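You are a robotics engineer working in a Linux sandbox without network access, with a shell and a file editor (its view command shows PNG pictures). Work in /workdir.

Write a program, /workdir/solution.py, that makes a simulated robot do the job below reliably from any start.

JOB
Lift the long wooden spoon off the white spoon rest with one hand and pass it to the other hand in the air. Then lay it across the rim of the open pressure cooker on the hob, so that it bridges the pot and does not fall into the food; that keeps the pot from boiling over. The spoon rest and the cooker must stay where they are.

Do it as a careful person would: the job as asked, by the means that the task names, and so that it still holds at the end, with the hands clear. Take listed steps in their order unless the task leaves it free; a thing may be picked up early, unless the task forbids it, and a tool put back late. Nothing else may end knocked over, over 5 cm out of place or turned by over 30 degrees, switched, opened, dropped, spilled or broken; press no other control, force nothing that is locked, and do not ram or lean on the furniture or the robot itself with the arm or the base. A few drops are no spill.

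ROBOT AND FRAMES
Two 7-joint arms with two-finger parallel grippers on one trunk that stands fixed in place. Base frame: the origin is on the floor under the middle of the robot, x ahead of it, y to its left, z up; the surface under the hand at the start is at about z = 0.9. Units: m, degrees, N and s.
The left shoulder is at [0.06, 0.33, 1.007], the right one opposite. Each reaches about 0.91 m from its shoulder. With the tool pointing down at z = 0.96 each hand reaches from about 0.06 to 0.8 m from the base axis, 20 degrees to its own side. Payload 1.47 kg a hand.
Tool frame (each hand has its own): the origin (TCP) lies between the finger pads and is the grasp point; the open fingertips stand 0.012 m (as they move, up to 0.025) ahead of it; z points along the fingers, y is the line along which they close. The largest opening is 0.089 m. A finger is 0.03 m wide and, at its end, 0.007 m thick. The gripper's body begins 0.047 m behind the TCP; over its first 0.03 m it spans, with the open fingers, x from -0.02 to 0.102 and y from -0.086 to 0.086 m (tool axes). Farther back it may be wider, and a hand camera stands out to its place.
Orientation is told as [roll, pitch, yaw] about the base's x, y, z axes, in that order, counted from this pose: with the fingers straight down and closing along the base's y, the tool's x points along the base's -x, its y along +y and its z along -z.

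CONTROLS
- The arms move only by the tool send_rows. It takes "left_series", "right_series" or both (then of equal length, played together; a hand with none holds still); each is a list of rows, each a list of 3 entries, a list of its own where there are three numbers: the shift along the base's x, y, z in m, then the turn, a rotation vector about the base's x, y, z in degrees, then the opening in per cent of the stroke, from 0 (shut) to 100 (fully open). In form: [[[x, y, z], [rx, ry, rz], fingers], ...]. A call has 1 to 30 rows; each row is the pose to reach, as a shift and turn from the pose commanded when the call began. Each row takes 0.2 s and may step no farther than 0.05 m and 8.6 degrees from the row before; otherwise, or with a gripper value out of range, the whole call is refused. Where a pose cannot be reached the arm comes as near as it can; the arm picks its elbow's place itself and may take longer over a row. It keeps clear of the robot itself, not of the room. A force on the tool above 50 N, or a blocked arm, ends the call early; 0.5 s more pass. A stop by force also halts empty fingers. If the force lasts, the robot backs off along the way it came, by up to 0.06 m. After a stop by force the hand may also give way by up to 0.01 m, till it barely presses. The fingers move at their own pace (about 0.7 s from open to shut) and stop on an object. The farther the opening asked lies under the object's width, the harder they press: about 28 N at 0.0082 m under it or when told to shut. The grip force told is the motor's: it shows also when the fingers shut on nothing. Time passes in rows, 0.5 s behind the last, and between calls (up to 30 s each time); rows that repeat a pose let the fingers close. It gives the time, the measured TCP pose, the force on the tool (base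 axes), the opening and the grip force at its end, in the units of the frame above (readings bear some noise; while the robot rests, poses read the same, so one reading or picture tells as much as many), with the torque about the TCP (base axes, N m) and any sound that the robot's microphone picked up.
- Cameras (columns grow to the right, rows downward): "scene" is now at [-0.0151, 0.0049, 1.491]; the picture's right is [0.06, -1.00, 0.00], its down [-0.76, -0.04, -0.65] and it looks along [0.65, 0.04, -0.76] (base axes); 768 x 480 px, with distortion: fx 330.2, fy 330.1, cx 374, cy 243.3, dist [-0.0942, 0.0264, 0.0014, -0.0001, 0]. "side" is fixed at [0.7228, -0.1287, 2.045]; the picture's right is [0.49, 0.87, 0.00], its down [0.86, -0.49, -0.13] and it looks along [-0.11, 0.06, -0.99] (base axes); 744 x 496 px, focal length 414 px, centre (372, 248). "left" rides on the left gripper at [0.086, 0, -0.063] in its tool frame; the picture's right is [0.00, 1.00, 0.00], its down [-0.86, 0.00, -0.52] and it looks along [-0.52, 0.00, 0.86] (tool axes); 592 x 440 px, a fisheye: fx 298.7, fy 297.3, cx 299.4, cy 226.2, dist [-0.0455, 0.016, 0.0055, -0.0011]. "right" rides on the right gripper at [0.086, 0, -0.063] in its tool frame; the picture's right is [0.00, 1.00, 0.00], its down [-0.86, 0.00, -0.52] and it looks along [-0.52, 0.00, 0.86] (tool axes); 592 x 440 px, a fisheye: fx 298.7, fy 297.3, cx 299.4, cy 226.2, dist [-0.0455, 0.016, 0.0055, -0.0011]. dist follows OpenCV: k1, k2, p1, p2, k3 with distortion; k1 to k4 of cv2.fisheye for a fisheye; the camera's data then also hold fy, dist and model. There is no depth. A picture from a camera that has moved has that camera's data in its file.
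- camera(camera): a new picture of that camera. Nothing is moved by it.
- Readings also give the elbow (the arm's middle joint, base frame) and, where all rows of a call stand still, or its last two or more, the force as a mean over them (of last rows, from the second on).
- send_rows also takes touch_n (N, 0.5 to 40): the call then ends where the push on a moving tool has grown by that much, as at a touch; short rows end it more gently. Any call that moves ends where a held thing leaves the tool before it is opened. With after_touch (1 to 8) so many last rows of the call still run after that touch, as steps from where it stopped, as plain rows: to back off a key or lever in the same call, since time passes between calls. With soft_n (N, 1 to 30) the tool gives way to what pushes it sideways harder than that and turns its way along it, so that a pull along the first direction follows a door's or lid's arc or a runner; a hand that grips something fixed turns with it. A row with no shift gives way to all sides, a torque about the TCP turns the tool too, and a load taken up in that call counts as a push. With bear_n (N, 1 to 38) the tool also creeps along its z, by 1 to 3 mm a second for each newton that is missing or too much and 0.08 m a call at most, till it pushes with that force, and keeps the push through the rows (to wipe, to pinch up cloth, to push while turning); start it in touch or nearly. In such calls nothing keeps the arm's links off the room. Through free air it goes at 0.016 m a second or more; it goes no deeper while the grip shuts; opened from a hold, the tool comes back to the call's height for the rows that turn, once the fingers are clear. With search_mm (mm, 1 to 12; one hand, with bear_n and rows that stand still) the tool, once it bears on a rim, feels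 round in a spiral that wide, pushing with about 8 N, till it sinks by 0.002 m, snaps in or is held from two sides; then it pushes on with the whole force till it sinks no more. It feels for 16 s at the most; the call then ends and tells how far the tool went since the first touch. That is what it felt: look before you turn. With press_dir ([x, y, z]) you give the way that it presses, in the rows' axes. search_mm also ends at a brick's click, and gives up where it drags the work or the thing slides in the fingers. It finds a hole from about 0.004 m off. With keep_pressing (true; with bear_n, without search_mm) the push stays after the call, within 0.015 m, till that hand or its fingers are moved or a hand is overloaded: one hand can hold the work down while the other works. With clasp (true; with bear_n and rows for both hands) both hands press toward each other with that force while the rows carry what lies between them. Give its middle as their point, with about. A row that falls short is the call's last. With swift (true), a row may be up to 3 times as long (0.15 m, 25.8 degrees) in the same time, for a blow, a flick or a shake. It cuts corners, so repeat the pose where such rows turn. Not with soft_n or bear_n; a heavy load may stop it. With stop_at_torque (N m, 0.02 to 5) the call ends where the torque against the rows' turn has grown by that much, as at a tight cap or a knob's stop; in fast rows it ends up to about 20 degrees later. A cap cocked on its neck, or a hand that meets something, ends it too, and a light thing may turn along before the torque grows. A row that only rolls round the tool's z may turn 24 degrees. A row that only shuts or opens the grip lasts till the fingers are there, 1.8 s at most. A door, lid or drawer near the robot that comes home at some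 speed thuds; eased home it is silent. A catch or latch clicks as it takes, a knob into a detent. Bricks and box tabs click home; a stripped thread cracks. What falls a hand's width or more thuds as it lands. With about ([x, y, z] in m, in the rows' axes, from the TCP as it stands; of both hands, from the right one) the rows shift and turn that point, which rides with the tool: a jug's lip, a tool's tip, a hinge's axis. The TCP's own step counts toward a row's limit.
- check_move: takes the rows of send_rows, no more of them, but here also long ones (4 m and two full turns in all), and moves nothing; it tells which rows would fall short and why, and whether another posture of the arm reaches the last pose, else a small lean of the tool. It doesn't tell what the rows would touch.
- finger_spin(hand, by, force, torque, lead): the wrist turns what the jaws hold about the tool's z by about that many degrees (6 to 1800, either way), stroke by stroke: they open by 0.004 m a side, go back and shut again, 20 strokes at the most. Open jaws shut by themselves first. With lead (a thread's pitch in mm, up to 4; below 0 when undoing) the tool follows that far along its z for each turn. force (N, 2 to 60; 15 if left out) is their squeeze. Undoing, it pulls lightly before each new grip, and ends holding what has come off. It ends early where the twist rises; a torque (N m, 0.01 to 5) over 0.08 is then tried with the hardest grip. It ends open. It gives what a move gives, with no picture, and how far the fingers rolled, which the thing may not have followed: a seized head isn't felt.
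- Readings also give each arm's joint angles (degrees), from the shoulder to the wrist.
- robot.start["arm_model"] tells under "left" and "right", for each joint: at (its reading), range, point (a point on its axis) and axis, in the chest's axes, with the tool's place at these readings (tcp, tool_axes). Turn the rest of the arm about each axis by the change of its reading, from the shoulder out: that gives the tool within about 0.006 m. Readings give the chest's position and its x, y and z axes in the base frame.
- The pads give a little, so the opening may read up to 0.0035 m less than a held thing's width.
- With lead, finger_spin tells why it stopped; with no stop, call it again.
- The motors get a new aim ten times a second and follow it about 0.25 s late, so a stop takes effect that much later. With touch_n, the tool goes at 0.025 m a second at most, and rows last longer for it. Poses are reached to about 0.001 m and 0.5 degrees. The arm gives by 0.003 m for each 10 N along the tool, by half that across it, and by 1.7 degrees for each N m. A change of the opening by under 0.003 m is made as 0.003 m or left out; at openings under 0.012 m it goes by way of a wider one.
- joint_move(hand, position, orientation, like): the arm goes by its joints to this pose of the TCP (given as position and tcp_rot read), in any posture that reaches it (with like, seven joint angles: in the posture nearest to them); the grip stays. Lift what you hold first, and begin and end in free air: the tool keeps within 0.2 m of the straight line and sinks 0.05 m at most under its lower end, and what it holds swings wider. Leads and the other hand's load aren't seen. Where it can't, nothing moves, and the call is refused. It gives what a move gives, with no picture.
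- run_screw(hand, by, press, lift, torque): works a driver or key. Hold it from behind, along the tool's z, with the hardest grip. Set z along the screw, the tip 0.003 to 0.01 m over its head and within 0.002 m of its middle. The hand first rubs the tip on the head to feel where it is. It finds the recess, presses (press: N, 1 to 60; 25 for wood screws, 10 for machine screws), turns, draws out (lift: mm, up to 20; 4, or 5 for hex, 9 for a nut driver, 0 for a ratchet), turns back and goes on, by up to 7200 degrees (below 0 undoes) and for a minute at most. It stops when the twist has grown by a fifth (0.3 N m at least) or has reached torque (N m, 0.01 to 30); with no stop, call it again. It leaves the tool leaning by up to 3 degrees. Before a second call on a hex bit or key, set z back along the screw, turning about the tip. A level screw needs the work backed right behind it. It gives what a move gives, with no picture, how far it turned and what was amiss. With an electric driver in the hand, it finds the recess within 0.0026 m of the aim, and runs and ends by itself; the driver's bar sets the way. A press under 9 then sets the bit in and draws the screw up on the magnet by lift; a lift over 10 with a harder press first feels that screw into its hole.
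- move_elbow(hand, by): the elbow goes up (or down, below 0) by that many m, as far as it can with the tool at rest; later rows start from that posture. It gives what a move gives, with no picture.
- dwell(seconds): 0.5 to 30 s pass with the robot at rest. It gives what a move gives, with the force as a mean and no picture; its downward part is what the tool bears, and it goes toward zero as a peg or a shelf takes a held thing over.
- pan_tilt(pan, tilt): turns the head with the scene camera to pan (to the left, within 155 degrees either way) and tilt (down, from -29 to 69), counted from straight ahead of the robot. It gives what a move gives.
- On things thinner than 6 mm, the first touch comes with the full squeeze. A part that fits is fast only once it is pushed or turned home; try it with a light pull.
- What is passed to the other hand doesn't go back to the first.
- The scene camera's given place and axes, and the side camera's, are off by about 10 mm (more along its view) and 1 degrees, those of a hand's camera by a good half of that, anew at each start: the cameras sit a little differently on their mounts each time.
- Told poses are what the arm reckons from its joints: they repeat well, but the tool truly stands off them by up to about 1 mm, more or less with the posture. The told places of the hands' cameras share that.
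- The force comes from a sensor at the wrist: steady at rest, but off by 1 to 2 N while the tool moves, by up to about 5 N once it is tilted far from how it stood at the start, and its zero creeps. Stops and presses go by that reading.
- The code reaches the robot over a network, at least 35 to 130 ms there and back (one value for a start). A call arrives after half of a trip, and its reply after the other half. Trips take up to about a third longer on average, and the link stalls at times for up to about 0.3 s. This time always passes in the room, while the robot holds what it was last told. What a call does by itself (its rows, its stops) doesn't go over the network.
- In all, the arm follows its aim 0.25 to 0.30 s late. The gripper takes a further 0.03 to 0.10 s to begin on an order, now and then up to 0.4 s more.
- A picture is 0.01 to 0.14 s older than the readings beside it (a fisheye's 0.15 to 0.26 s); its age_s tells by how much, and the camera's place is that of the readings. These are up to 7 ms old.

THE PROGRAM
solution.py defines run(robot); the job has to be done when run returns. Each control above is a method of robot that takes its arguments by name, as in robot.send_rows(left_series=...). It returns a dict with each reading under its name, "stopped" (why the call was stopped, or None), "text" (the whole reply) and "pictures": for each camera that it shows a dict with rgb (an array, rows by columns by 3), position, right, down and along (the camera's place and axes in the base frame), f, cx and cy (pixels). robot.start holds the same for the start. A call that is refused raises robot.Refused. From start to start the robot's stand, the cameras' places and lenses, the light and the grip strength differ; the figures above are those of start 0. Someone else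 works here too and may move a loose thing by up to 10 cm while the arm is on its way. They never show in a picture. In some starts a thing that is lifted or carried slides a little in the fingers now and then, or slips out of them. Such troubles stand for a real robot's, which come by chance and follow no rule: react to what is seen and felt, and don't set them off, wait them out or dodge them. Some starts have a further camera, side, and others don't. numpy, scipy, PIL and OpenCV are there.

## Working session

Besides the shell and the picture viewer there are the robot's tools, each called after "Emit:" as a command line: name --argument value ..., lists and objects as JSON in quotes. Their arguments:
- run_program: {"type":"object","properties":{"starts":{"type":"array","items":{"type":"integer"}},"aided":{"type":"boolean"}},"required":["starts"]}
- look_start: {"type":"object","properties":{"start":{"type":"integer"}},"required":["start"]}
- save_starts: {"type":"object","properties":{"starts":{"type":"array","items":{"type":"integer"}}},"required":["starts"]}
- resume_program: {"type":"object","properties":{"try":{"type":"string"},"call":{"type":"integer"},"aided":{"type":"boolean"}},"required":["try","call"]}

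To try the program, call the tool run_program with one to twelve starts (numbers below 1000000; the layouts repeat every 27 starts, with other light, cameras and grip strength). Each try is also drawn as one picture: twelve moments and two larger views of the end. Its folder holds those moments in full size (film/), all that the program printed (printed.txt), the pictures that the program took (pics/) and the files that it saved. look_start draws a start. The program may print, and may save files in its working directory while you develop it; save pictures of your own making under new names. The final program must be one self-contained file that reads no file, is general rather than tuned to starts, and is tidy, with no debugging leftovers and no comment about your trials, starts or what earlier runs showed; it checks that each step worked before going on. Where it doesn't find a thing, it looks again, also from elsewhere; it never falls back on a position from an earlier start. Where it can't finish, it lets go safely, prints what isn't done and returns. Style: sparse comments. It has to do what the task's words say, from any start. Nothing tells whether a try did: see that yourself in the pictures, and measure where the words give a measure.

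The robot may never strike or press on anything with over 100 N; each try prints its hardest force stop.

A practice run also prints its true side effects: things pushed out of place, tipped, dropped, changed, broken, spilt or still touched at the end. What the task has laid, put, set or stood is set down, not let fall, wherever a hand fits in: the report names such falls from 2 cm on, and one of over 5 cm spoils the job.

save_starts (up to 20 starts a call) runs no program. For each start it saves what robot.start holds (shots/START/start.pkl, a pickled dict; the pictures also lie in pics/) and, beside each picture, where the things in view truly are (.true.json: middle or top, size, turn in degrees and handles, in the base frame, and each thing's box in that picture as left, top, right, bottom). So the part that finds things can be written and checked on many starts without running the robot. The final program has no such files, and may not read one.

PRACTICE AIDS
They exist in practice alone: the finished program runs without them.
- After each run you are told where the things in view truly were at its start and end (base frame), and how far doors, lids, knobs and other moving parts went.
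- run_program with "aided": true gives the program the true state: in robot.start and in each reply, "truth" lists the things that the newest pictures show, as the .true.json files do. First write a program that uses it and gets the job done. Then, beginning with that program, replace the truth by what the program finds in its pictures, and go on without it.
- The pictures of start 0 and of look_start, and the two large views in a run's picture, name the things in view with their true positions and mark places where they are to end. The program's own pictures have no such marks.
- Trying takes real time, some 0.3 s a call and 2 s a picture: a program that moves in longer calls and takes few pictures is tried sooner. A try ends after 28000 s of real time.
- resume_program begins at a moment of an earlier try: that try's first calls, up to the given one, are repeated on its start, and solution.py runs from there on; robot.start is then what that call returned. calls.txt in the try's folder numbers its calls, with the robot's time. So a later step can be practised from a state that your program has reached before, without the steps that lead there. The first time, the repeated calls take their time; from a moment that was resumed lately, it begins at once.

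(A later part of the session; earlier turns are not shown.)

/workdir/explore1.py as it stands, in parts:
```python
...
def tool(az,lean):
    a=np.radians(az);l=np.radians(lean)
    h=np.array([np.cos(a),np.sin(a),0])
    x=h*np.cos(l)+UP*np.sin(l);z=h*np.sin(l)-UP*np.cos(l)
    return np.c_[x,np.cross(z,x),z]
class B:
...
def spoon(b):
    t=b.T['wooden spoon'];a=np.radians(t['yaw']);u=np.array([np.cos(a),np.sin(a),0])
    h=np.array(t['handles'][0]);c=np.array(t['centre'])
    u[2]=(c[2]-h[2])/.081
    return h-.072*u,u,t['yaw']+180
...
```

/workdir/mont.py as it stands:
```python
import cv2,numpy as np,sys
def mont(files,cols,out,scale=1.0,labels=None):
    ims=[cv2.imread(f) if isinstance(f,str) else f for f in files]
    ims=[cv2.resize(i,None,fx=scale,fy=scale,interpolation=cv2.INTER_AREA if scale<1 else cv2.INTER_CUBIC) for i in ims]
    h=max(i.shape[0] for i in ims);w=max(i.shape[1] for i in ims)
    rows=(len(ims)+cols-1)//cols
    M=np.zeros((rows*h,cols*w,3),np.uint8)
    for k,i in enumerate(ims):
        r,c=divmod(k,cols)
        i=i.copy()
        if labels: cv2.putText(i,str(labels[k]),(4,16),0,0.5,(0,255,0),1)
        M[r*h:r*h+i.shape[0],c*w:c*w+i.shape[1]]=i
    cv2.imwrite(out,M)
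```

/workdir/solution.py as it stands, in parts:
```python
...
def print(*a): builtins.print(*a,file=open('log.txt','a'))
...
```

```bash
cd /workdir; cat > ba.py <<'E'
import pickle,cv2,numpy as np,itertools,sys
from scipy.spatial.transform import Rotation as Rot
from scipy.optimize import least_squares
np.set_printoptions(precision=4,suppress=True,linewidth=160)
R0=np.diag([-1.,1,-1])
def K(p): return np.array([[p['f'],0,p['cx']],[0,p.get('fy',p['f']),p['cy']],[0,0,1]])
def rays(p,uv):
    uv=np.array(uv,float).reshape(-1,1,2)
    n=cv2.fisheye.undistortPoints(uv,K(p),np.array(p['dist']))[:,0]
    d=np.c_[n,np.ones(len(n))];return d/np.linalg.norm(d,axis=1)[:,None]
def cam(p,e):
    R=np.c_[p['right'],p['down'],p['along']]
    return p['position']+R@e[:3],R@Rot.from_rotvec(e[3:6]).as_matrix()
def proj(p,e,X):
    c,R=cam(p,e);Y=(np.atleast_2d(X)-c)@R
    return cv2.fisheye.projectPoints(Y.reshape(-1,1,3),np.zeros(3),np.zeros(3),K(p),np.array(p['dist']))[0][:,0]
def tp(d,h): return np.array(d[h+'_position']),Rot.from_euler('xyz',d[h+'_tcp_rot'],degrees=True).as_matrix()@R0
def calib(pics):
    sift=cv2.SIFT_create(contrastThreshold=.015)
    F=[]
    for p in pics:
        g=cv2.cvtColor(p['rgb'],cv2.COLOR_RGB2GRAY);m=np.zeros_like(g);cv2.circle(m,(299,226),290,255,-1);m[260:]=0
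        k,d=sift.detectAndCompute(g,m);F.append((rays(p,np.array([a.pt for a in k])-.25),d))
    M=[];bf=cv2.BFMatcher()
    for i,j in itertools.combinations(range(len(pics)),2):
        if np.linalg.norm(pics[i]['position']-pics[j]['position'])<.02: continue
        m=[a for a,b in bf.knnMatch(F[i][1],F[j][1],k=2) if a.distance<.7*b.distance]
        if len(m)>6:M.append([i,j,F[i][0][[a.queryIdx for a in m]],F[j][0][[a.trainIdx for a in m]]])
    def res(e,split=False):
        o=[]
        for i,j,a,b in M:
            c,R=cam(pics[i],e);d,Q=cam(pics[j],e);A=a@R.T;B=b@Q.T;t=d-c
            na=np.cross(t,A);nb=np.cross(t,B)
            o.append(300*(na*B).sum(1)/np.sqrt((na**2).sum(1)+(nb**2).sum(1)))
        return o if split else np.concatenate(o)
    e=np.zeros(6)
    for fs in(4,1.5,.5):
        r=least_squares(res,e,loss='cauchy',f_scale=fs,x_scale=.005);e=r.x
    sd=np.sqrt(np.diag(np.linalg.inv(r.jac.T@r.jac)))*.4
    print(len(r.fun),(abs(r.fun)<1).sum(),np.median(abs(r.fun)).round(2),'mm',e[:3]*1000,'deg',np.degrees(e[3:]),'sd',sd[:3]*1000,np.degrees(sd[3:]))
    return e
if __name__=='__main__':
    E={}
    for n in(2,7):
        L=pickle.load(open(f'runs/005_start{n}/log.pkl','rb'))+(pickle.load(open(f'runs/004_start2/log.pkl','rb'))[1:5] if n==2 else [])
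        for h in('left','right'):
            E[n,h]=calib([d['pictures'][h] for t,d in L if h in d['pictures']])
    pickle.dump(E,open('E.pkl','wb'))
E
python3 ba.py; python3 - <<'E'
import pickle,cv2
from ba import *
from mont import mont
E=pickle.load(open('E.pkl','rb'));ims=[]
for n in(2,7):
    L=pickle.load(open(f'runs/005_start{n}/log.pkl','rb'))
    for h,tag in(('left','finL'),('right','finR')):
        D=[d for t,d in L if t==tag]
        print([d[h+'_grip_width'] for d in D])
        d=D[2];p=d['pictures'][h];t,R=tp(d,h);w=d[h+'_grip_width']/2
        im=cv2.resize((255*(p['rgb'][220:420,160:440,::-1]/255.)**.6).astype('uint8'),None,fx=3,fy=3,interpolation=cv2.INTER_CUBIC)
        for sg in(-1,1):
            X=np.array([[.015,w,-.01],[.015,w,.024],[-.015,w,.024],[-.015,w,-.01],[.015,w,-.01],[.015,w+.007,-.01],[.015,w+.007,.024],[.015,w,.024]])*[1,sg,1]
            uv=(proj(p,E[n,h],t+X@R.T)-[160,220]+.5)*3-.5
            if sg>0:cv2.polylines(im,[(uv*16).astype('int32')],False,(0,255,0),1,cv2.LINE_AA,4)
            else:
                for a in uv: cv2.circle(im,tuple(a.round().astype(int)),1,(0,0,255),-1)
        ims.append(im)
mont(ims,2,'v/m1.png')
E
```

```text
3102 1778 0.69 mm [ 3.9223  1.2355 -6.9413] deg [-0.183  -0.1873 -0.0394] sd [0.1043 0.1356 0.1649] [0.0246 0.0169 0.0139]
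1549 510 13.0 mm [-6.7931  1.4337  6.6835] deg [ 0.3811  0.6654 -0.1412] sd [0.1947 0.2077 0.2785] [0.038  0.0294 0.0432]
3095 1504 1.1 mm [ 8.6188 -2.6009 -9.4007] deg [-0.0392  0.3662 -0.1776] sd [0.1083 0.1486 0.1621] [0.0261 0.0187 0.0248]
1680 640 2.09 mm [ 0.4876  0.7272 -5.5865] deg [-0.1149  0.4701  0.2886] sd [0.1631 0.1385 0.2852] [0.026  0.0293 0.0435]
[0.0888, 0.0619, 0.04, 0.0268, 0.0127]
[0.0888, 0.0619, 0.04, 0.0268, 0.0127]
[0.089, 0.0621, 0.04, 0.0269, 0.0128]
[0.089, 0.0621, 0.04, 0.0269, 0.0128]
```

View /workdir/v/m1.png

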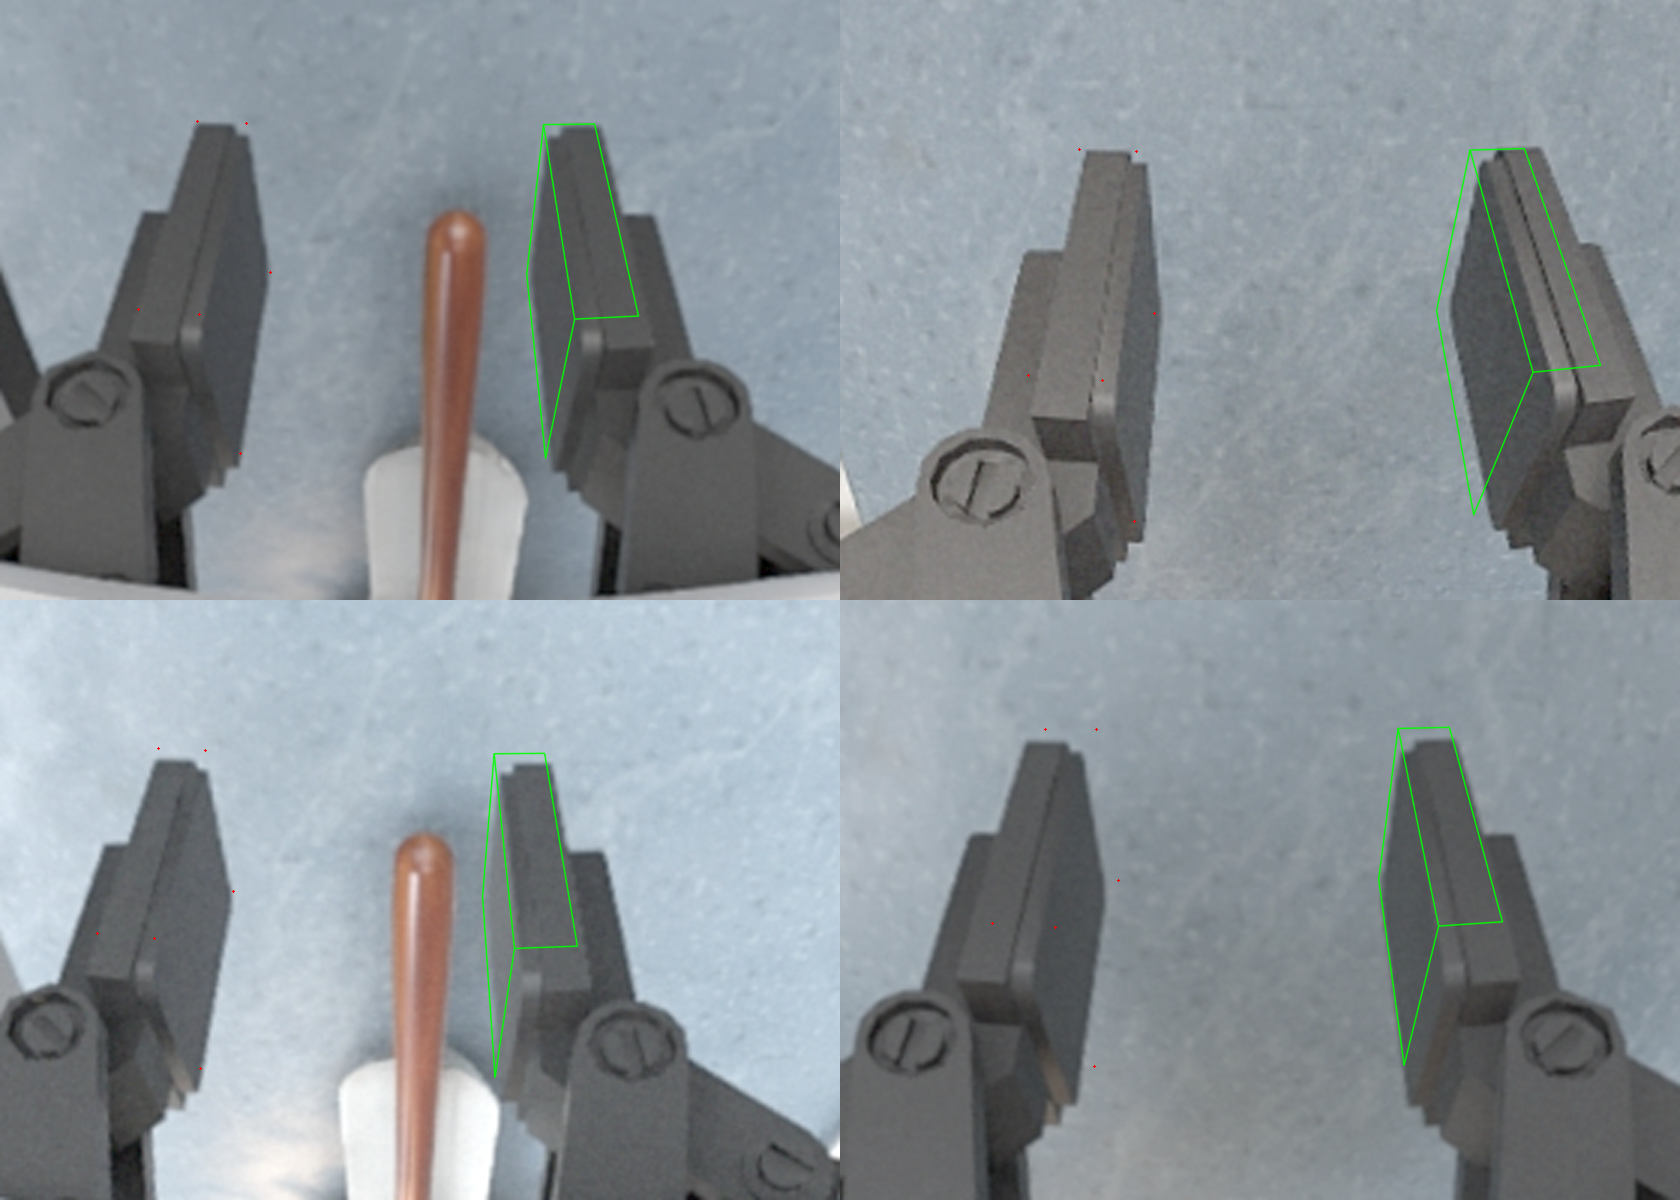

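```bash
cd /workdir; cat > vision.py <<'E'
"""Lift the wooden spoon with the left hand, pass it to the right, lay it across the cooker."""
from collections import namedtuple

import cv2
import numpy as np
from scipy.interpolate import PchipInterpolator
from scipy.ndimage import gaussian_filter1d, map_coordinates
from scipy.optimize import least_squares
from scipy.spatial.transform import Rotation

UP = np.array([0.0, 0.0, 1.0])
COUNTER_Z = 0.9

# Spoon frame: origin at the handle's end, x toward the bowl, z out of the bowl.
SPOON_LENGTH = 0.306
HANDLE_RADIUS = 0.007
# Cross-sections in mm: x, half width, height of the widest line, thickness over and under it.
SPOON_SECTIONS = np.array([
    [0, 0.5, 0, 0.5, 0.5], [2, 4.5, 0, 4, 4], [7, 6.8, 0, 6, 6], [40, 6.8, 0, 6, 6],
    [90, 6.3, 0, 5.7, 5.7], [150, 5.8, 0, 5.5, 5.5], [180, 6.5, 1, 5, 6], [200, 10, 3, 4, 7],
    [220, 17, 5, 2.5, 10], [240, 22.5, 7, 1.5, 13], [262, 24.5, 8, 1, 16], [284, 21, 8, 1, 14],
    [298, 13.5, 8, 1, 9], [304, 7, 8, 1, 4], [306, 0.5, 8, 0.5, 0.5]])

RIM_RADIUS = 0.095
RIM_OVER_COUNTER = 0.135

# Edges of a finger's outline in mm, tool frame, y from the pad's face: from, to, outward.
FINGER_EDGES = np.array([
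    [[15, 2.8, 23.5], [15, 6.8, 23.5], [1, 0, 1]],
    [[11, 0, 23], [-11, 0, 23], [0, -1, 0]],
    [[-14.5, 0, 19], [-14.5, 0, -6], [0, -1, 0]],
    [[15, 7.5, 22], [15, 7.5, 10], [0, 1, 0]],
    [[7.5, 11.5, 12], [7.5, 11.5, -3], [0, 1, 0]]])

Pose = namedtuple("Pose", "p R")


def turn(rotvec):
    return Rotation.from_rotvec(rotvec).as_matrix()


def unit(v):
    return v / np.maximum(np.linalg.norm(v, axis=-1, keepdims=True), 1e-12)


def heading(azimuth):
    return np.array([np.cos(np.radians(azimuth)), np.sin(np.radians(azimuth)), 0.0])


def azimuth_of(v):
    return np.degrees(np.arctan2(v[1], v[0]))


def compose(a, b):
    return Pose(a.p + a.R @ b.p, a.R @ b.R)


def inverse(a):
    return Pose(-a.R.T @ a.p, a.R.T)


def shifted(a, by):
    return Pose(a.p + by, a.R)


def along(spoon, x):
    return spoon.p + x * spoon.R[:, 0]


def level_spoon(middle, azimuth):
    return Pose(middle - heading(azimuth) * SPOON_LENGTH / 2, turn(UP * np.radians(azimuth)))


# ---------------------------------------------------------------- seeing

class View:
    """A picture, its camera (corrected by the mount's error) and its colour cues."""

    def __init__(self, picture, mount=np.zeros(6)):
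        axes = np.column_stack([picture["right"], picture["down"], picture["along"]])
        self.told = Pose(np.asarray(picture["position"], float), axes)
        self.camera = self.mounted(mount)
        self.focal = np.array([picture["f"], picture.get("fy", picture["f"])])
        self.centre = np.array([picture["cx"], picture["cy"]])
        self.dist = np.asarray(picture.get("dist", np.zeros(5)), float)
        self.fisheye = picture.get("model") == "fisheye"
        r, g, b = cv2.split(cv2.GaussianBlur(np.asarray(picture["rgb"], np.float32), (0, 0), 0.7))
        light = r + g + b + 30
        self.cues = {
            "wood": np.clip((r - 1.6 * g + 0.6 * b) / light / 0.2, 0, 1.3),
            "yellow": np.clip((np.minimum(r, g) - b - 0.3 * abs(r - g)) / light / 0.16, 0, 1.3),
            "dark": 1 - np.sqrt(light / 200)}

    def mounted(self, mount):
        return compose(self.told, Pose(mount[:3], turn(mount[3:])))

    def project(self, points, camera=None):
        camera = camera or self.camera
        x, y, z = np.moveaxis((points - camera.p) @ camera.R, -1, 0)
        k = self.dist
        if self.fisheye:
            r = np.hypot(x, y) + 1e-12
            t = np.minimum(np.arctan2(r, z), 1.6)
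            s = t * np.polyval([k[3], k[2], k[1], k[0], 1], t * t) / r
            u, v = s * x, s * y
        else:
            z = np.maximum(z, 0.4 * np.hypot(x, y) + 1e-9)
            x, y = x / z, y / z
            q = x * x + y * y
            s = np.polyval([k[4], k[1], k[0], 1], q)
            u = s * x + 2 * k[2] * x * y + k[3] * (q + 2 * x * x)
            v = s * y + 2 * k[3] * x * y + k[2] * (q + 2 * y * y)
        return np.stack([u, v], -1) * self.focal + self.centre

    def shows(self, pixels):
        inside = np.all((pixels > 3) & (pixels < np.array(self.cues["dark"].shape[::-1]) - 4), -1)
        if self.fisheye:
            inside &= np.linalg.norm((pixels - self.centre) / self.focal, axis=-1) < 0.97
        return inside

    def sample(self, cue, pixels):
        return map_coordinates(self.cues[cue], [pixels[..., 1], pixels[..., 0]], order=1, mode="nearest")

    def edges(self, cue, points, outward, reach, camera=None):
        """Where the cue drops across a model's outline: pixels, their normals, found, shown."""
        pixels = self.project(points, camera)
        step = self.project(points + 1e-4 * outward, camera) - pixels
        normals = unit(step)
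        span = np.clip(np.linalg.norm(step, axis=1) * reach / 1e-4, 2.5, 60)
        offsets = np.arange(-np.ceil(span.max()) - 3, span.max() + 3.5, 0.5)
        profile = self.sample(cue, pixels[:, None] + offsets[:, None] * normals[:, None])
        drop = -2 * gaussian_filter1d(profile, 2.0, axis=1, order=1)
        near = np.clip(1.5 - (offsets / span[:, None]) ** 2, 0, None) * (abs(offsets) <= span[:, None])
        rows = np.arange(len(points))
        best = np.clip(np.argmax(drop * near, 1), 1, len(offsets) - 2)
        a, b, c = (drop[rows, best + i] for i in (-1, 0, 1))
        offset = offsets[best] + 0.5 * np.clip((a - c) / np.minimum(2 * (a - 2 * b + c), -1e-9), -1, 1)
        shown = self.shows(pixels)
        return pixels + offset[:, None] * normals, normals, shown & (b > 0.05), shown

    def top_view(self, cue, z, middle, half, cell):
        """The cue laid onto a level plane, and the plane's points."""
        xs, ys = (np.arange(m - h, m + h, cell) for m, h in zip(middle, half))
        points = np.stack(np.meshgrid(xs, ys, [z], indexing="ij"), -1)[:, :, 0]
        pixels = self.project(points)
        return (np.minimum(self.sample(cue, pixels), 1) * self.shows(pixels)).astype(np.float32), points


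def calibrate(view, tool, opening):
    """The error of a hand camera's mount, from where it shows its own fingers; None if unclear."""
    share = np.linspace(0, 1, 8)[:, None]
    points, outward = [], []
    for side in ([1, 1, 1], [1, -1, 1]):
        for start, end, out in FINGER_EDGES:
            line = tool.p + (((start + share * (end - start)) / 1000 + [0, opening / 2, 0]) * side) @ tool.R.T
            normal = unit(np.cross(line - view.camera.p, line[-1] - line[0]))
            points.append(line)
            outward.append(normal * np.sign(normal @ tool.R @ (out * side))[:, None])
    points, outward = np.concatenate(points), np.concatenate(outward)

    across, depth = np.arange(-0.02, 0.0201, 0.001), np.arange(-0.027, 0.0271, 0.003)
    shifts = np.stack(np.meshgrid(across, across, depth), -1).reshape(-1, 3)
    moved = points[1::3] - (shifts @ view.told.R.T)[:, None]
    inner, outer = (view.sample("dark", view.project(moved + d * outward[1::3], view.told)) for d in (-0.001, 0.001))
    mount = np.r_[shifts[np.argmax(np.minimum(inner - outer, 0.5).mean(1))], 0, 0, 0]

    spread = np.array([0.006, 0.006, 0.009, 0.006, 0.006, 0.006])
    for reach in (0.002, 0.001, 0.001):
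        pixels, normals, found, _ = view.edges("dark", points, outward, reach, view.mounted(mount))

        def misses(m):
            return ((view.project(points, view.mounted(m)) - pixels) * normals).sum(1)[found]

        mount = least_squares(lambda m: np.r_[soften(misses(m)), m / spread], mount, x_scale=spread).x
    return mount if (abs(misses(mount)) < 1).sum() > 0.7 * len(points) else None


def soften(misses, scale=1.0):
    return np.sign(misses) * scale * np.sqrt(np.log1p((misses / scale) ** 2))


def fit_outline(views, cue, outline, place, spread, reaches, start=None):
    """Fit a shape's outline to pictures. Gives its pose and, per view, (points matched, points shown)."""
    spread = np.r_[spread, [0.3] * len(views)]
    count = len(spread) - len(views)
    values = np.zeros(len(spread))
    if start is not None:
        values[:count] = start
    for reach in reaches:
        pose, seen = place(values[:count]), []
        for view in views:
            points, outward = outline(pose.R.T @ (view.camera.p - pose.p))
            seen.append((points, *view.edges(cue, pose.p + points @ pose.R.T, outward @ pose.R.T, reach)))

        def misses(v):
            at = place(v[:count])
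            return [((view.project(at.p + points @ at.R.T) - pixels) * normals).sum(1)[found] + blur
                    for view, blur, (points, pixels, normals, found, _) in zip(views, v[count:], seen)]

        values = least_squares(
            lambda v: np.r_[soften(np.concatenate(misses(v)), max(1, 300 * reach)) / 3, v / spread],
            values, x_scale=spread, max_nfev=8).x
    support = [((abs(m) < 1.8).sum() / len(s[0]), s[-1].mean()) for m, s in zip(misses(values), seen)]
    return place(values[:count]), np.array(support)


def spoon_surface():
    ends = 1 - np.cos(np.linspace(0, np.pi / 2, 9))
    x = np.r_[10 * ends[::2], np.linspace(15, 275, 53), 306 - 26 * ends[::-1]]
    width, waist, over, under = PchipInterpolator(SPOON_SECTIONS[:, 0], SPOON_SECTIONS[:, 1:])(x).T[:, :, None]
    angle = np.linspace(0, 2 * np.pi, 32, endpoint=False)
    z = waist + np.where(np.sin(angle) > 0, over, under) * np.sin(angle)
    points = np.stack([x[:, None] + 0 * z, width * np.cos(angle), z], -1) / 1000
    return points, unit(np.cross(np.roll(points, -1, 1) - np.roll(points, 1, 1), np.gradient(points, axis=0)))


SPOON_POINTS, SPOON_NORMALS = spoon_surface()


def spoon_outline(eye):
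    """Points and normals of the spoon's surface where it turns away from the eye."""
    facing = ((SPOON_POINTS - eye) * SPOON_NORMALS).sum(-1)
    following = np.roll(facing, -1, 1)
    edge = facing * following < 0
    share = (facing[edge] / (facing[edge] - following[edge]))[:, None]
    points, normals = ((1 - share) * a[edge] + share * np.roll(a, -1, 1)[edge] for a in (SPOON_POINTS, SPOON_NORMALS))
    return points, unit(normals)


def rim_outline(_eye):
    outward = np.array([heading(a) for a in range(0, 360, 3)])
    return RIM_RADIUS * outward, outward
E
cat > fitmodel.py <<'E'
import pickle,numpy as np,vision as V,time
from vision import *
from ba import tp
E=pickle.load(open('E.pkl','rb'))
for n in(2,7):
    L=pickle.load(open(f'runs/005_start{n}/log.pkl','rb'))
    for h,tag in(('left','finL'),('right','finR')):
        print('BA',n,h,E[n,h][:3]*1000,np.degrees(E[n,h][3:]))
        for d in [d for t,d in L if t==tag][2:4]:
            t=time.time();v=View(d['pictures'][h]);m=calibrate(v,Pose(*tp(d,h)),d[h+'_grip_width'])
            print('   ',None if m is None else (m[:3]*1000,np.degrees(m[3:])),round(time.time()-t,2))
for n in range(1,7):
    L=dict(pickle.load(open(f'runs/004_start{n}/log.pkl','rb'))[:4])
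    for h,tag in(('left','above'),('left','above2'),('right','rwait')):
        d=L[tag];v=View(d['pictures'][h]);m=calibrate(v,Pose(*tp(d,h)),d[h+'_grip_width'])
        print(n,tag,None if m is None else ((m[:3]*1000).round(1),np.degrees(m[3:]).round(2)))
E
python3 fitmodel.py
```

```text
BA 2 left [ 3.9223  1.2355 -6.9413] [-0.183  -0.1873 -0.0394]
    (array([ 3.0486,  1.7281, -6.9508]), array([ 0.0387,  0.0371, -0.0938])) 0.23
    None 0.16
BA 2 right [-6.7931  1.4337  6.6835] [ 0.3811  0.6654 -0.1412]
    (array([-7.5537,  1.2294,  7.4213]), array([0.0452, 0.3866, 0.0291])) 0.16
    (array([-7.4187,  1.7395,  7.0174]), array([0.0461, 0.3374, 0.0516])) 0.17
BA 7 left [ 8.6188 -2.6009 -9.4007] [-0.0392  0.3662 -0.1776]
    None 0.16
    None 0.16
BA 7 right [ 0.4876  0.7272 -5.5865] [-0.1149  0.4701  0.2886]
    (array([ 2.0346,  0.4274, -0.0455]), array([0.0568, 0.0923, 0.2873])) 0.14
    (array([ 2.0371,  0.8767, -0.9366]), array([0.0418, 0.0599, 0.1854])) 0.15
1 above (array([ 0.5, -0.9, -1.4]), array([ 0.06,  0.1 , -0.19]))
1 above2 (array([ 0.5, -0.9, -1.1]), array([ 0.05,  0.1 , -0.2 ]))
1 rwait (array([-1.9,  2.7,  1.4]), array([ 0.05, -0.03, -0.1 ]))
2 above (array([ 3.3,  2.1, -7.5]), array([0.04, 0.08, 0.01]))
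2 above2 None
2 rwait (array([-7.4,  0.9,  6.7]), array([ 0.04,  0.37, -0.01]))
3 above (array([-0.7, -0.8, -3.1]), array([0.04, 0.02, 0.19]))
3 above2 (array([-1.1, -0.8, -2.9]), array([0.04, 0.02, 0.18]))
3 rwait (array([ 1.9, -3.3,  1.6]), array([0.1 , 0.01, 0.13]))
4 above (array([ 7.3, -2.3,  5.2]), array([0.1 , 0.08, 0.48]))
4 above2 None
4 rwait (array([-0.8,  1.1, -6.3]), array([ 0.01, -0.08,  0.23]))
5 above (array([1.5, 2.9, 0.8]), array([ 0.06, -0.07, -0.05]))
5 above2 (array([1.8, 3.6, 0.1]), array([ 0.06, -0.04, -0.03]))
5 rwait (array([ -0.3, -10.5,  -9.4]), array([ 0.1 , -0.07, -0.01]))
6 above (array([ 1.1,  4.1, 16.7]), array([0.05, 0.37, 0.33]))
6 above2 (array([ 0.7,  4.1, 16.5]), array([0.06, 0.33, 0.22]))
6 rwait (array([-1.6,  4.8, -4.2]), array([0.03, 0.12, 0.27]))
```

```bash
cd /workdir; cat > fitfinger.py <<'E'
import pickle,numpy as np,cv2
src=open('vision.py').read().replace("    return mount if (abs(misses(mount)) < 1).sum() > 0.7 * len(points) else None","    return mount,points,pixels,normals,found")
exec(src)
from ba import tp
from mont import mont
E=pickle.load(open('E.pkl','rb'))
D=[]
for n in(2,7):
    L=pickle.load(open(f'runs/005_start{n}/log.pkl','rb'))
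    for h,tag in(('left','finL'),('right','finR')):
        for d in [d for t,d in L if t==tag][2:5]: D.append(((n,h),d))
for n in range(1,7):
    L=dict(pickle.load(open(f'runs/004_start{n}/log.pkl','rb'))[:4])
    for h,tag in(('left','above'),('left','above2'),('right','rwait')): D.append(((n,h),L[tag]))
ims=[]
for (n,h),d in D:
    v=View(d['pictures'][h]);m,P,px,nr,f=calibrate(v,Pose(*tp(d,h)),d[h+'_grip_width'])
    uv=v.project(P,v.mounted(m));r=((uv-px)*nr).sum(1)
    print(n,h,d[h+'_grip_width'],(m[:3]*1000).round(1),f.sum(),(abs(r)<1).sum(),r.reshape(2,5,2,4).mean((0,3)).ravel().round(1))
    if n==7 and d[h+'_grip_width']>.035:
        im=cv2.resize((255*(d['pictures'][h]['rgb'][240:400,180:400,::-1]/255.)**.6).astype('uint8'),None,fx=3,fy=3,interpolation=cv2.INTER_CUBIC)
        for U,c in((uv,(0,255,0)),(px,(0,0,255))):
            for a in (U-[180,240]+.5)*3-.5: cv2.circle(im,tuple(a.round().astype(int)),1,c,-1)
        ims.append(im)
mont(ims,2,'v/m1.png')
E
python3 fitfinger.py
```

```text
2 left 0.04 [ 3.   1.7 -7. ] 64 67 [-0.1 -0.   0.2  0.2  0.4  0.4  0.4  0.3 -2.6 -0.9]
2 left 0.0268 [ 2.9  2.1 -8. ] 53 65 [-0.  -0.1  0.5  0.7  0.6  0.7  0.3  0.3 -1.5 -0.8]
2 left 0.0127 [ 2.8  2.1 -8.9] 58 59 [-0.  -0.   1.   1.   0.9  1.   0.4  0.3 -0.7  0.6]
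2 right 0.04 [-7.6  1.2  7.4] 64 66 [ 0.  -0.  -0.   0.1  0.2  0.3  0.2  0.1  2.8  4.3]
2 right 0.0268 [-7.4  1.7  7. ] 64 61 [-0.  -0.1  0.2  0.2  0.4  0.5  0.5  0.5  3.2  3.9]
2 right 0.0127 [-7.4  1.6  5.2] 62 67 [ 0.  -0.   0.4 -0.1 -0.1  0.1  0.   0.   2.7 -0.4]
7 left 0.04 [ 8.8 -3.4 -8.5] 54 68 [-0.1 -0.   0.4  0.3  0.5  0.6  0.3  0.3 -1.4 -2.1]
7 left 0.0269 [ 8.7 -3.1 -9.6] 54 54 [-0.  -0.1  0.9  0.9  1.   1.   0.3  0.3 -1.4 -1.5]
7 left 0.0128 [  8.4  -3.3 -11.5] 64 68 [-0.  -0.   0.5  0.  -0.4  0.1  0.1  0.1 -0.3 -0.7]
7 right 0.04 [ 2.   0.4 -0. ] 64 65 [-0.  -0.1  0.1  0.2  0.5  0.4  0.3  0.2 -0.  -0.3]
7 right 0.0269 [ 2.   0.9 -0.9] 64 70 [-0.1 -0.1  0.4  0.4  0.5  0.5  0.4  0.4 -1.1 -0.6]
7 right 0.0128 [ 2.1  0.8 -2. ] 64 70 [-0.1 -0.   0.8  0.6  0.6  0.7  0.4  0.3 -0.  -0.3]
1 left 0.0396 [ 0.5 -0.9 -1.4] 64 69 [-0.1  0.   0.1  0.2  0.4  0.4  0.3  0.2 -0.9 -0.4]
1 left 0.0396 [ 0.5 -0.9 -1.1] 63 67 [-0.  -0.   0.1  0.1  0.4  0.4  0.3  0.2 -2.  -1. ]
1 right 0.0396 [-1.9  2.7  1.4] 64 65 [-0.1 -0.   0.2  0.2  0.5  0.5  0.4  0.4 -2.6  3.5]
2 left 0.04 [ 3.3  2.1 -7.5] 64 65 [ 0.  -0.  -0.3 -0.   0.4  0.4  0.2  0.1 -1.3  1.1]
2 left 0.04 [ 3.3  1.5 -7.3] 55 65 [-0.1 -0.1  0.4  0.3  0.4  0.3  0.2  0.2 -2.3 -0.1]
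2 right 0.0396 [-7.4  0.9  6.7] 64 69 [-0.   0.  -0.   0.   0.2  0.3  0.2  0.1  4.1  3. ]
3 left 0.0403 [-0.7 -0.8 -3.1] 64 68 [-0.  -0.1  0.2  0.1  0.3  0.3  0.2  0.3 -0.3 -0.4]
3 left 0.0403 [-1.1 -0.8 -2.9] 64 68 [ 0.  -0.1  0.2  0.1  0.3  0.3  0.2  0.3 -0.9  2.3]
3 right 0.0403 [ 1.9 -3.3  1.6] 64 64 [-0.  -0.1  0.2  0.3  0.6  0.6  0.5  0.4  1.5  3.8]
4 left 0.0399 [ 7.3 -2.3  5.2] 59 61 [-0.  -0.  -0.1  0.2  0.5  0.6  0.7  1.   3.4  2.9]
4 left 0.0399 [ 7.4 -2.4  4.7] 53 59 [-0.1  0.   0.4  0.4  1.8  0.4  0.2  0.1 -1.   1.4]
4 right 0.0405 [-0.8  1.1 -6.3] 64 65 [-0.1 -0.   0.2  0.1  0.2  0.2  0.2  0.2  1.6  2. ]
5 left 0.0401 [1.5 2.9 0.8] 64 64 [-0.1 -0.   0.2  0.3  0.6  0.6  0.5  0.4 -2.9  1.8]
5 left 0.0401 [1.8 3.6 0.1] 63 64 [-0.1 -0.1  0.3  0.3  0.5  0.6  0.4  0.4 -3.  -0.5]
5 right 0.0394 [ -0.3 -10.5  -9.4] 64 65 [-0.1 -0.   0.2  0.2  0.5  0.5  0.4  0.4  1.9 -0.4]
6 left 0.04 [ 1.1  4.1 16.7] 64 64 [ 0.  -0.  -0.1  0.   0.3  0.3  0.1  0.   2.8  3. ]
6 left 0.04 [ 0.7  4.1 16.5] 64 64 [ 0.  -0.  -0.  -0.   0.4  0.4  0.1  0.1  5.5  2.9]
6 right 0.0403 [-1.6  4.8 -4.2] 64 64 [-0.1 -0.1  0.2  0.3  0.5  0.5  0.4  0.4 -2.9  1.6]
```

View /workdir/v/m1.png

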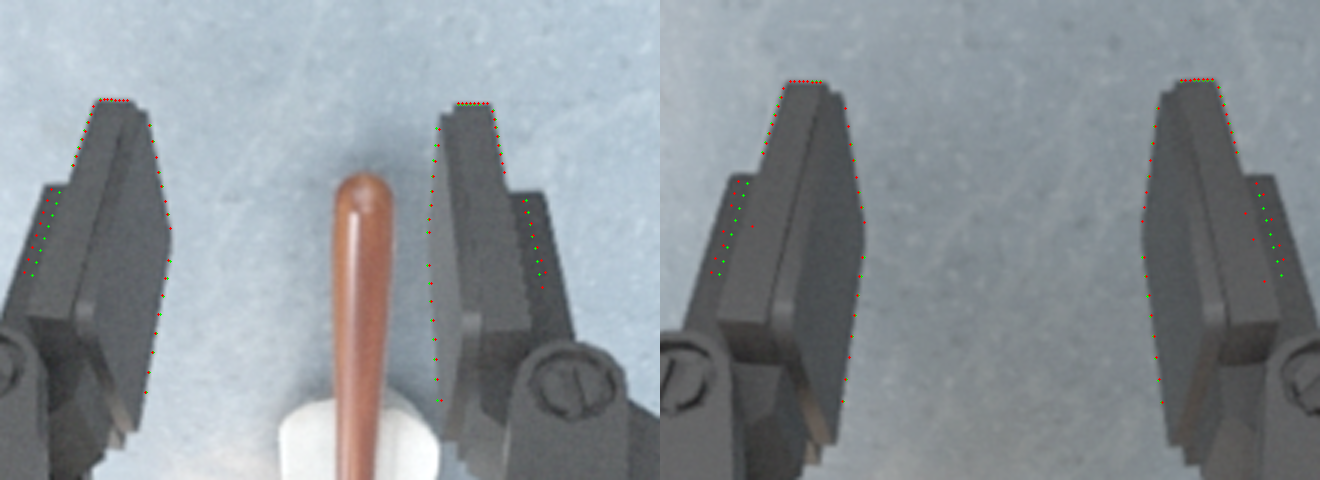

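```bash
cd /workdir; python3 - <<'E'
s=open('vision.py').read()
s=s.replace("[[7.5, 11.5, 12], [7.5, 11.5, -3], [0, 1, 0]]","[[7.5, 13.3, 11], [7.5, 13.3, -1], [0, 1, 0]]")
s=s.replace("0.5).mean(1))], 0, 0, 0]","0.5).mean(1))], 0, 0, 0, 0]")
s=s.replace("0.009, 0.006, 0.006, 0.006])","0.009, 0.006, 0.006, 0.006, 1.0])")
s=s.replace("Pose(mount[:3], turn(mount[3:]))","Pose(mount[:3], turn(mount[3:6]))")
s=s.replace("view.mounted(m)) - pixels) * normals).sum(1)[found]","view.mounted(m)) - pixels) * normals).sum(1)[found] + m[6]")
open('vision.py','w').write(s)
E
python3 fitfinger.py | awk 'NR<=12 || NR%3==0' | cut -c1-110
cat > fitspoon.py <<'E'
import pickle,numpy as np,vision as V,time,cv2
from vision import *
from ba import tp
from mont import mont
E=pickle.load(open('E.pkl','rb'))
G=[];RV=[]
for n,x in((2,.43),(7,.38)):
    L=pickle.load(open(f'runs/005_start{n}/log.pkl','rb'))
    for h,tag in(('left','L'),('right','R')):
        d=[d for t,d in L if t=='fin'+tag][2]
        m=calibrate(View(d['pictures'][h]),Pose(*tp(d,h)),d[h+'_grip_width'])
        if (n,h)!=(7,'right'): m=E[n,h]
        P=[d['pictures'][h] for t,d in L if t in('start','cal'+tag)]
        vs=[View(p,m) for p in P]
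        for v,p in zip(vs,P): v.rgb=p['rgb']
        G.append([vs if h=='left' else vs[:7],Pose(np.array([x,.292,.907]),turn([0,0,-np.pi/2])@turn([0,-.07,0]))])
        if h=='right': RV.append((vs[7:],x))
def free(p0): return lambda v: compose(p0,compose(Pose(v[:3]+[.15,0,0],turn(v[3:])),Pose(np.array([-.15,0,0]),np.eye(3))))
S0=V.SPOON_SECTIONS.copy().astype(float)
for it in range(4):
    obs=[]
    for g in G:
        g[1],sup=fit_outline(g[0],'wood',spoon_outline,free(g[1]),[.02]*3+[.2]*3,[.005,.002] if it==0 else [.002])
        if it==3:print(g[1].p,along(g[1],.072),along(g[1],.306),Rotation.from_matrix(g[1].R).as_euler('xyz',degrees=True).round(1),(sup[:,0]/sup[:,1]).round(2))
        for v in g[0]:
            eye=g[1].R.T@(v.camera.p-g[1].p)
            f=((V.SPOON_POINTS-eye)*V.SPOON_NORMALS).sum(-1);f2=np.roll(f,-1,1);e=f*f2<0;sh=(f[e]/(f[e]-f2[e]))[:,None]
            P,N=spoon_outline(eye);px,nr,fo,_=v.edges('wood',g[1].p+P@g[1].R.T,N@g[1].R.T,.003)
            obs.append((v,G.index(g) if 0 else [id(a) for a in G].index(id(g)),e,sh,px,nr,fo))
    K=len(S0)-2
    def setS(x):
        S=S0.copy();S[1:-1,1:]+=x[:4*K].reshape(K,4);S[0,2]=S[1,2];S[-1,2]=S[-2,2];S[:,3:]=np.maximum(S[:,3:],.4);V.SPOON_SECTIONS=S;return V.spoon_surface()
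    def res(x):
        A,_=setS(x);B=np.roll(A,-1,1);o=[]
        ps=[free(g[1])(x[4*K+6*i:4*K+6*i+6]*.001) for i,g in enumerate(G)]
        for v,i,e,sh,px,nr,fo in obs:
            P=(1-sh)*A[e]+sh*B[e];o.append(((v.project(ps[i].p+P@ps[i].R.T)-px)*nr).sum(1)[fo]+x[-4+i])
        X=x[:4*K].reshape(K,4)
        return np.r_[soften(np.concatenate(o)),x[:4*K]*.7,np.diff(X,axis=0).ravel()*1.5,X[1:5,1]*10]
    r=least_squares(res,np.zeros(4*K+28) if it==0 else np.r_[r.x[:4*K],np.zeros(28)],max_nfev=10)
    V.SPOON_POINTS,V.SPOON_NORMALS=setS(r.x)
    print(r.cost,r.x[-4:])
print(V.SPOON_SECTIONS.round(1).tolist())
ims=[]
def draw(v,pose,outl):
    P,_=outl(pose.R.T@(v.camera.p-pose.p));uv=v.project(pose.p+P@pose.R.T);im=v.rgb[...,::-1].copy()
    for a in uv[v.shows(uv)]: im[int(round(a[1])),int(round(a[0]))]=(0,255,0)
    return im
for vs,x in RV:
    for rr in(.088,.09,.092,.094,.096):
        V.RIM_RADIUS=rr
        p,sup=fit_outline(vs,'yellow',rim_outline,lambda v:Pose(np.array([x+.32,-.15,1.034])+v,np.eye(3)),[.03]*3,[.01,.004,.002]);print(rr,p.p,(sup[:,0]/sup[:,1]).round(2))
V.RIM_RADIUS=.092
v=RV[0][0][1];v2=G[0][0][4]
mont([draw(v2,G[0][1],spoon_outline),cv2.cvtColor((v2.cues['wood']*190).astype('uint8'),8),draw(v,Pose(np.array([.75,-.15,1.034]),np.eye(3)),rim_outline),cv2.cvtColor((v.cues['yellow']*190).astype('uint8'),8)],2,'v/m1.png')
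E
time python3 fitspoon.py
```

```text
2 left 0.04 [ 3.   2.1 -6.4] 80 64 [ 0.1  0.2 -0.  -0.   0.2  0.2  0.8  0.7 -1.4 -1.5]
2 left 0.0268 [ 2.9  2.7 -5. ] 70 64 [-0.   0.  -0.3 -0.1  0.   0.1  1.6  1.5 -0.6 -0.7]
2 left 0.0127 [ 3.1  3.1 -2.8] 74 63 [ 0.4  0.4  0.2  0.6  0.4  0.4  2.   2.  -0.1 -0.1]
2 right 0.04 [-6.9  1.6  8.6] 80 59 [-0.3 -0.3 -0.7 -0.5 -0.2 -0.2  1.   1.  -1.4 -1.5]
2 right 0.0268 [-6.7  2.2  8.6] 80 64 [-0.1 -0.  -0.4 -0.3  0.1  0.1  1.4  1.5 -1.2 -1.4]
2 right 0.0127 [-6.7  2.3 10.1] 78 53 [-0.5 -0.4 -0.4 -0.9 -0.7 -0.3  1.8  1.9 -0.9 -1. ]
7 left 0.04 [ 8.6 -2.8 -6.6] 70 65 [-0.1  0.1 -0.3 -0.4  0.   0.3  1.2  1.3 -0.8 -0.9]
7 left 0.0269 [ 8.6 -2.  -5.8] 74 54 [ 0.7  0.7  0.1  1.2  2.2  0.4  1.8  1.9 -0.1 -0.2]
7 left 0.0128 [ 8.7 -2.6 -7.6] 80 60 [-0.3 -0.2  0.  -0.5 -0.7 -0.2  1.1  1.1 -1.4 -1.4]
7 right 0.04 [2.  0.8 0.4] 80 64 [ 0.2  0.2 -0.1 -0.   0.3  0.2  0.7  0.6 -1.6 -1.8]
7 right 0.0269 [ 2.   1.3 -0.3] 80 64 [ 0.3  0.3  0.2  0.2  0.3  0.3  0.9  0.9 -1.6 -1.8]
7 right 0.0128 [1.8 1.7 3.4] 79 64 [ 0.   0.2  0.  -0.1  0.1  0.   2.1  2.1 -0.3 -0.4]
1 right 0.0396 [-1.9  3.1  1.8] 80 64 [ 0.2  0.3  0.1  0.1  0.4  0.2  0.7  0.8 -1.5 -1.6]
2 right 0.0396 [-6.7  1.3  7.8] 80 57 [-0.3 -0.2 -0.7 -0.6 -0.2 -0.2  1.   1.  -1.4 -1.6]
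3 right 0.0403 [ 1.9 -2.9  1.9] 80 61 [ 0.3  0.3  0.1  0.1  0.4  0.4  0.8  0.7 -1.5 -1.6]
4 right 0.0405 [-0.9  1.4 -5.7] 80 64 [-0.   0.  -0.1 -0.2  0.  -0.   0.6  0.7 -1.5 -1.7]
5 right 0.0394 [ -0.4 -10.   -8.7] 80 59 [ 0.2  0.2 -0.  -0.1  0.3  0.2  0.8  0.8 -1.4 -1.4]
6 right 0.0403 [-1.5  5.2 -3.6] 80 65 [ 0.2  0.2 -0.1  0.   0.2  0.2  0.9  0.9 -1.2 -1.3]
740.1555436676185 [-0.3123  0.1567 -0.2371 -0.4879]
752.6570044684669 [-0.3078  0.177  -0.2336 -0.4423]
751.2410722253156 [-0.3042  0.1797 -0.2293 -0.4379]
[0.4305 0.2917 0.9079] [0.4297 0.2198 0.9112] [ 0.427  -0.014   0.9218] [  9.2  -2.6 -90.7] [1.   1.   1.   1.   1.   0.98 1.   1.   1.   1.  ]
[0.4309 0.2924 0.9048] [0.4304 0.2205 0.9088] [ 0.4289 -0.0131  0.9216] [  6.1  -3.1 -90.4] [0.98 0.98 1.   0.99 0.98 0.94 1.  ]
[0.3815 0.2918 0.9094] [0.3809 0.2198 0.9127] [ 0.3791 -0.0139  0.9233] [  9.6  -2.6 -90.4] [1.   1.   1.   1.   0.99 0.99 1.   1.   0.98 0.97]
[0.3789 0.2932 0.919 ] [0.3787 0.2212 0.9203] [ 0.3779 -0.0127  0.9246] [  4.8  -1.  -90.2] [0.66 0.95 0.82 0.92 0.95 0.95 0.97]
751.4129188011923 [-0.3039  0.1798 -0.229  -0.4379]
[[0.0, 0.5, 0.8, 0.5, 0.5], [2.0, 4.8, 0.8, 3.7, 4.6], [7.0, 6.4, -0.0, 5.2, 6.7], [40.0, 6.7, -0.1, 5.2, 6.4], [90.0, 5.8, 0.1, 5.6, 5.3], [150.0, 5.3, 0.2, 6.0, 4.2], [180.0, 6.6, 2.2, 5.3, 4.8], [200.0, 10.1, 3.2, 4.0, 6.1], [220.0, 17.0, 4.2, 2.4, 9.4], [240.0, 23.4, 4.4, 1.4, 12.8], [262.0, 25.7, 4.1, 0.8, 16.0], [284.0, 22.5, 4.1, 0.8, 14.1], [298.0, 15.1, 4.5, 0.8, 9.1], [304.0, 7.9, 4.4, 0.8, 4.0], [306.0, 0.5, 4.4, 0.5, 0.5]]
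0.088 [ 0.75   -0.1509  1.0531] [0.2  0.18 0.96 0.21]
0.09 [ 0.7504 -0.1506  1.0483] [0.2  0.19 0.97 0.34]
0.092 [ 0.7507 -0.1502  1.0434] [0.28 0.3  0.87 0.99]
0.094 [ 0.75   -0.15    1.0394] [0.45 0.5  0.97 0.96]
0.096 [ 0.7496 -0.1502  1.0353] [0.88 1.   0.96 0.98]
0.088 [ 0.7002 -0.1508  1.0498] [0.21 0.18 0.98 0.27]
0.09 [ 0.7    -0.1503  1.045 ] [0.29 0.32 0.98 0.52]
0.092 [ 0.6998 -0.15    1.0411] [0.5  0.48 0.98 0.59]
0.094 [ 0.6995 -0.1498  1.0378] [0.78 0.67 0.98 0.64]
0.096 [ 0.6999 -0.1496  1.0346] [0.98 0.95 0.98 0.81]
real	0m10.935s
user	0m16.742s
sys	0m0.244s
```

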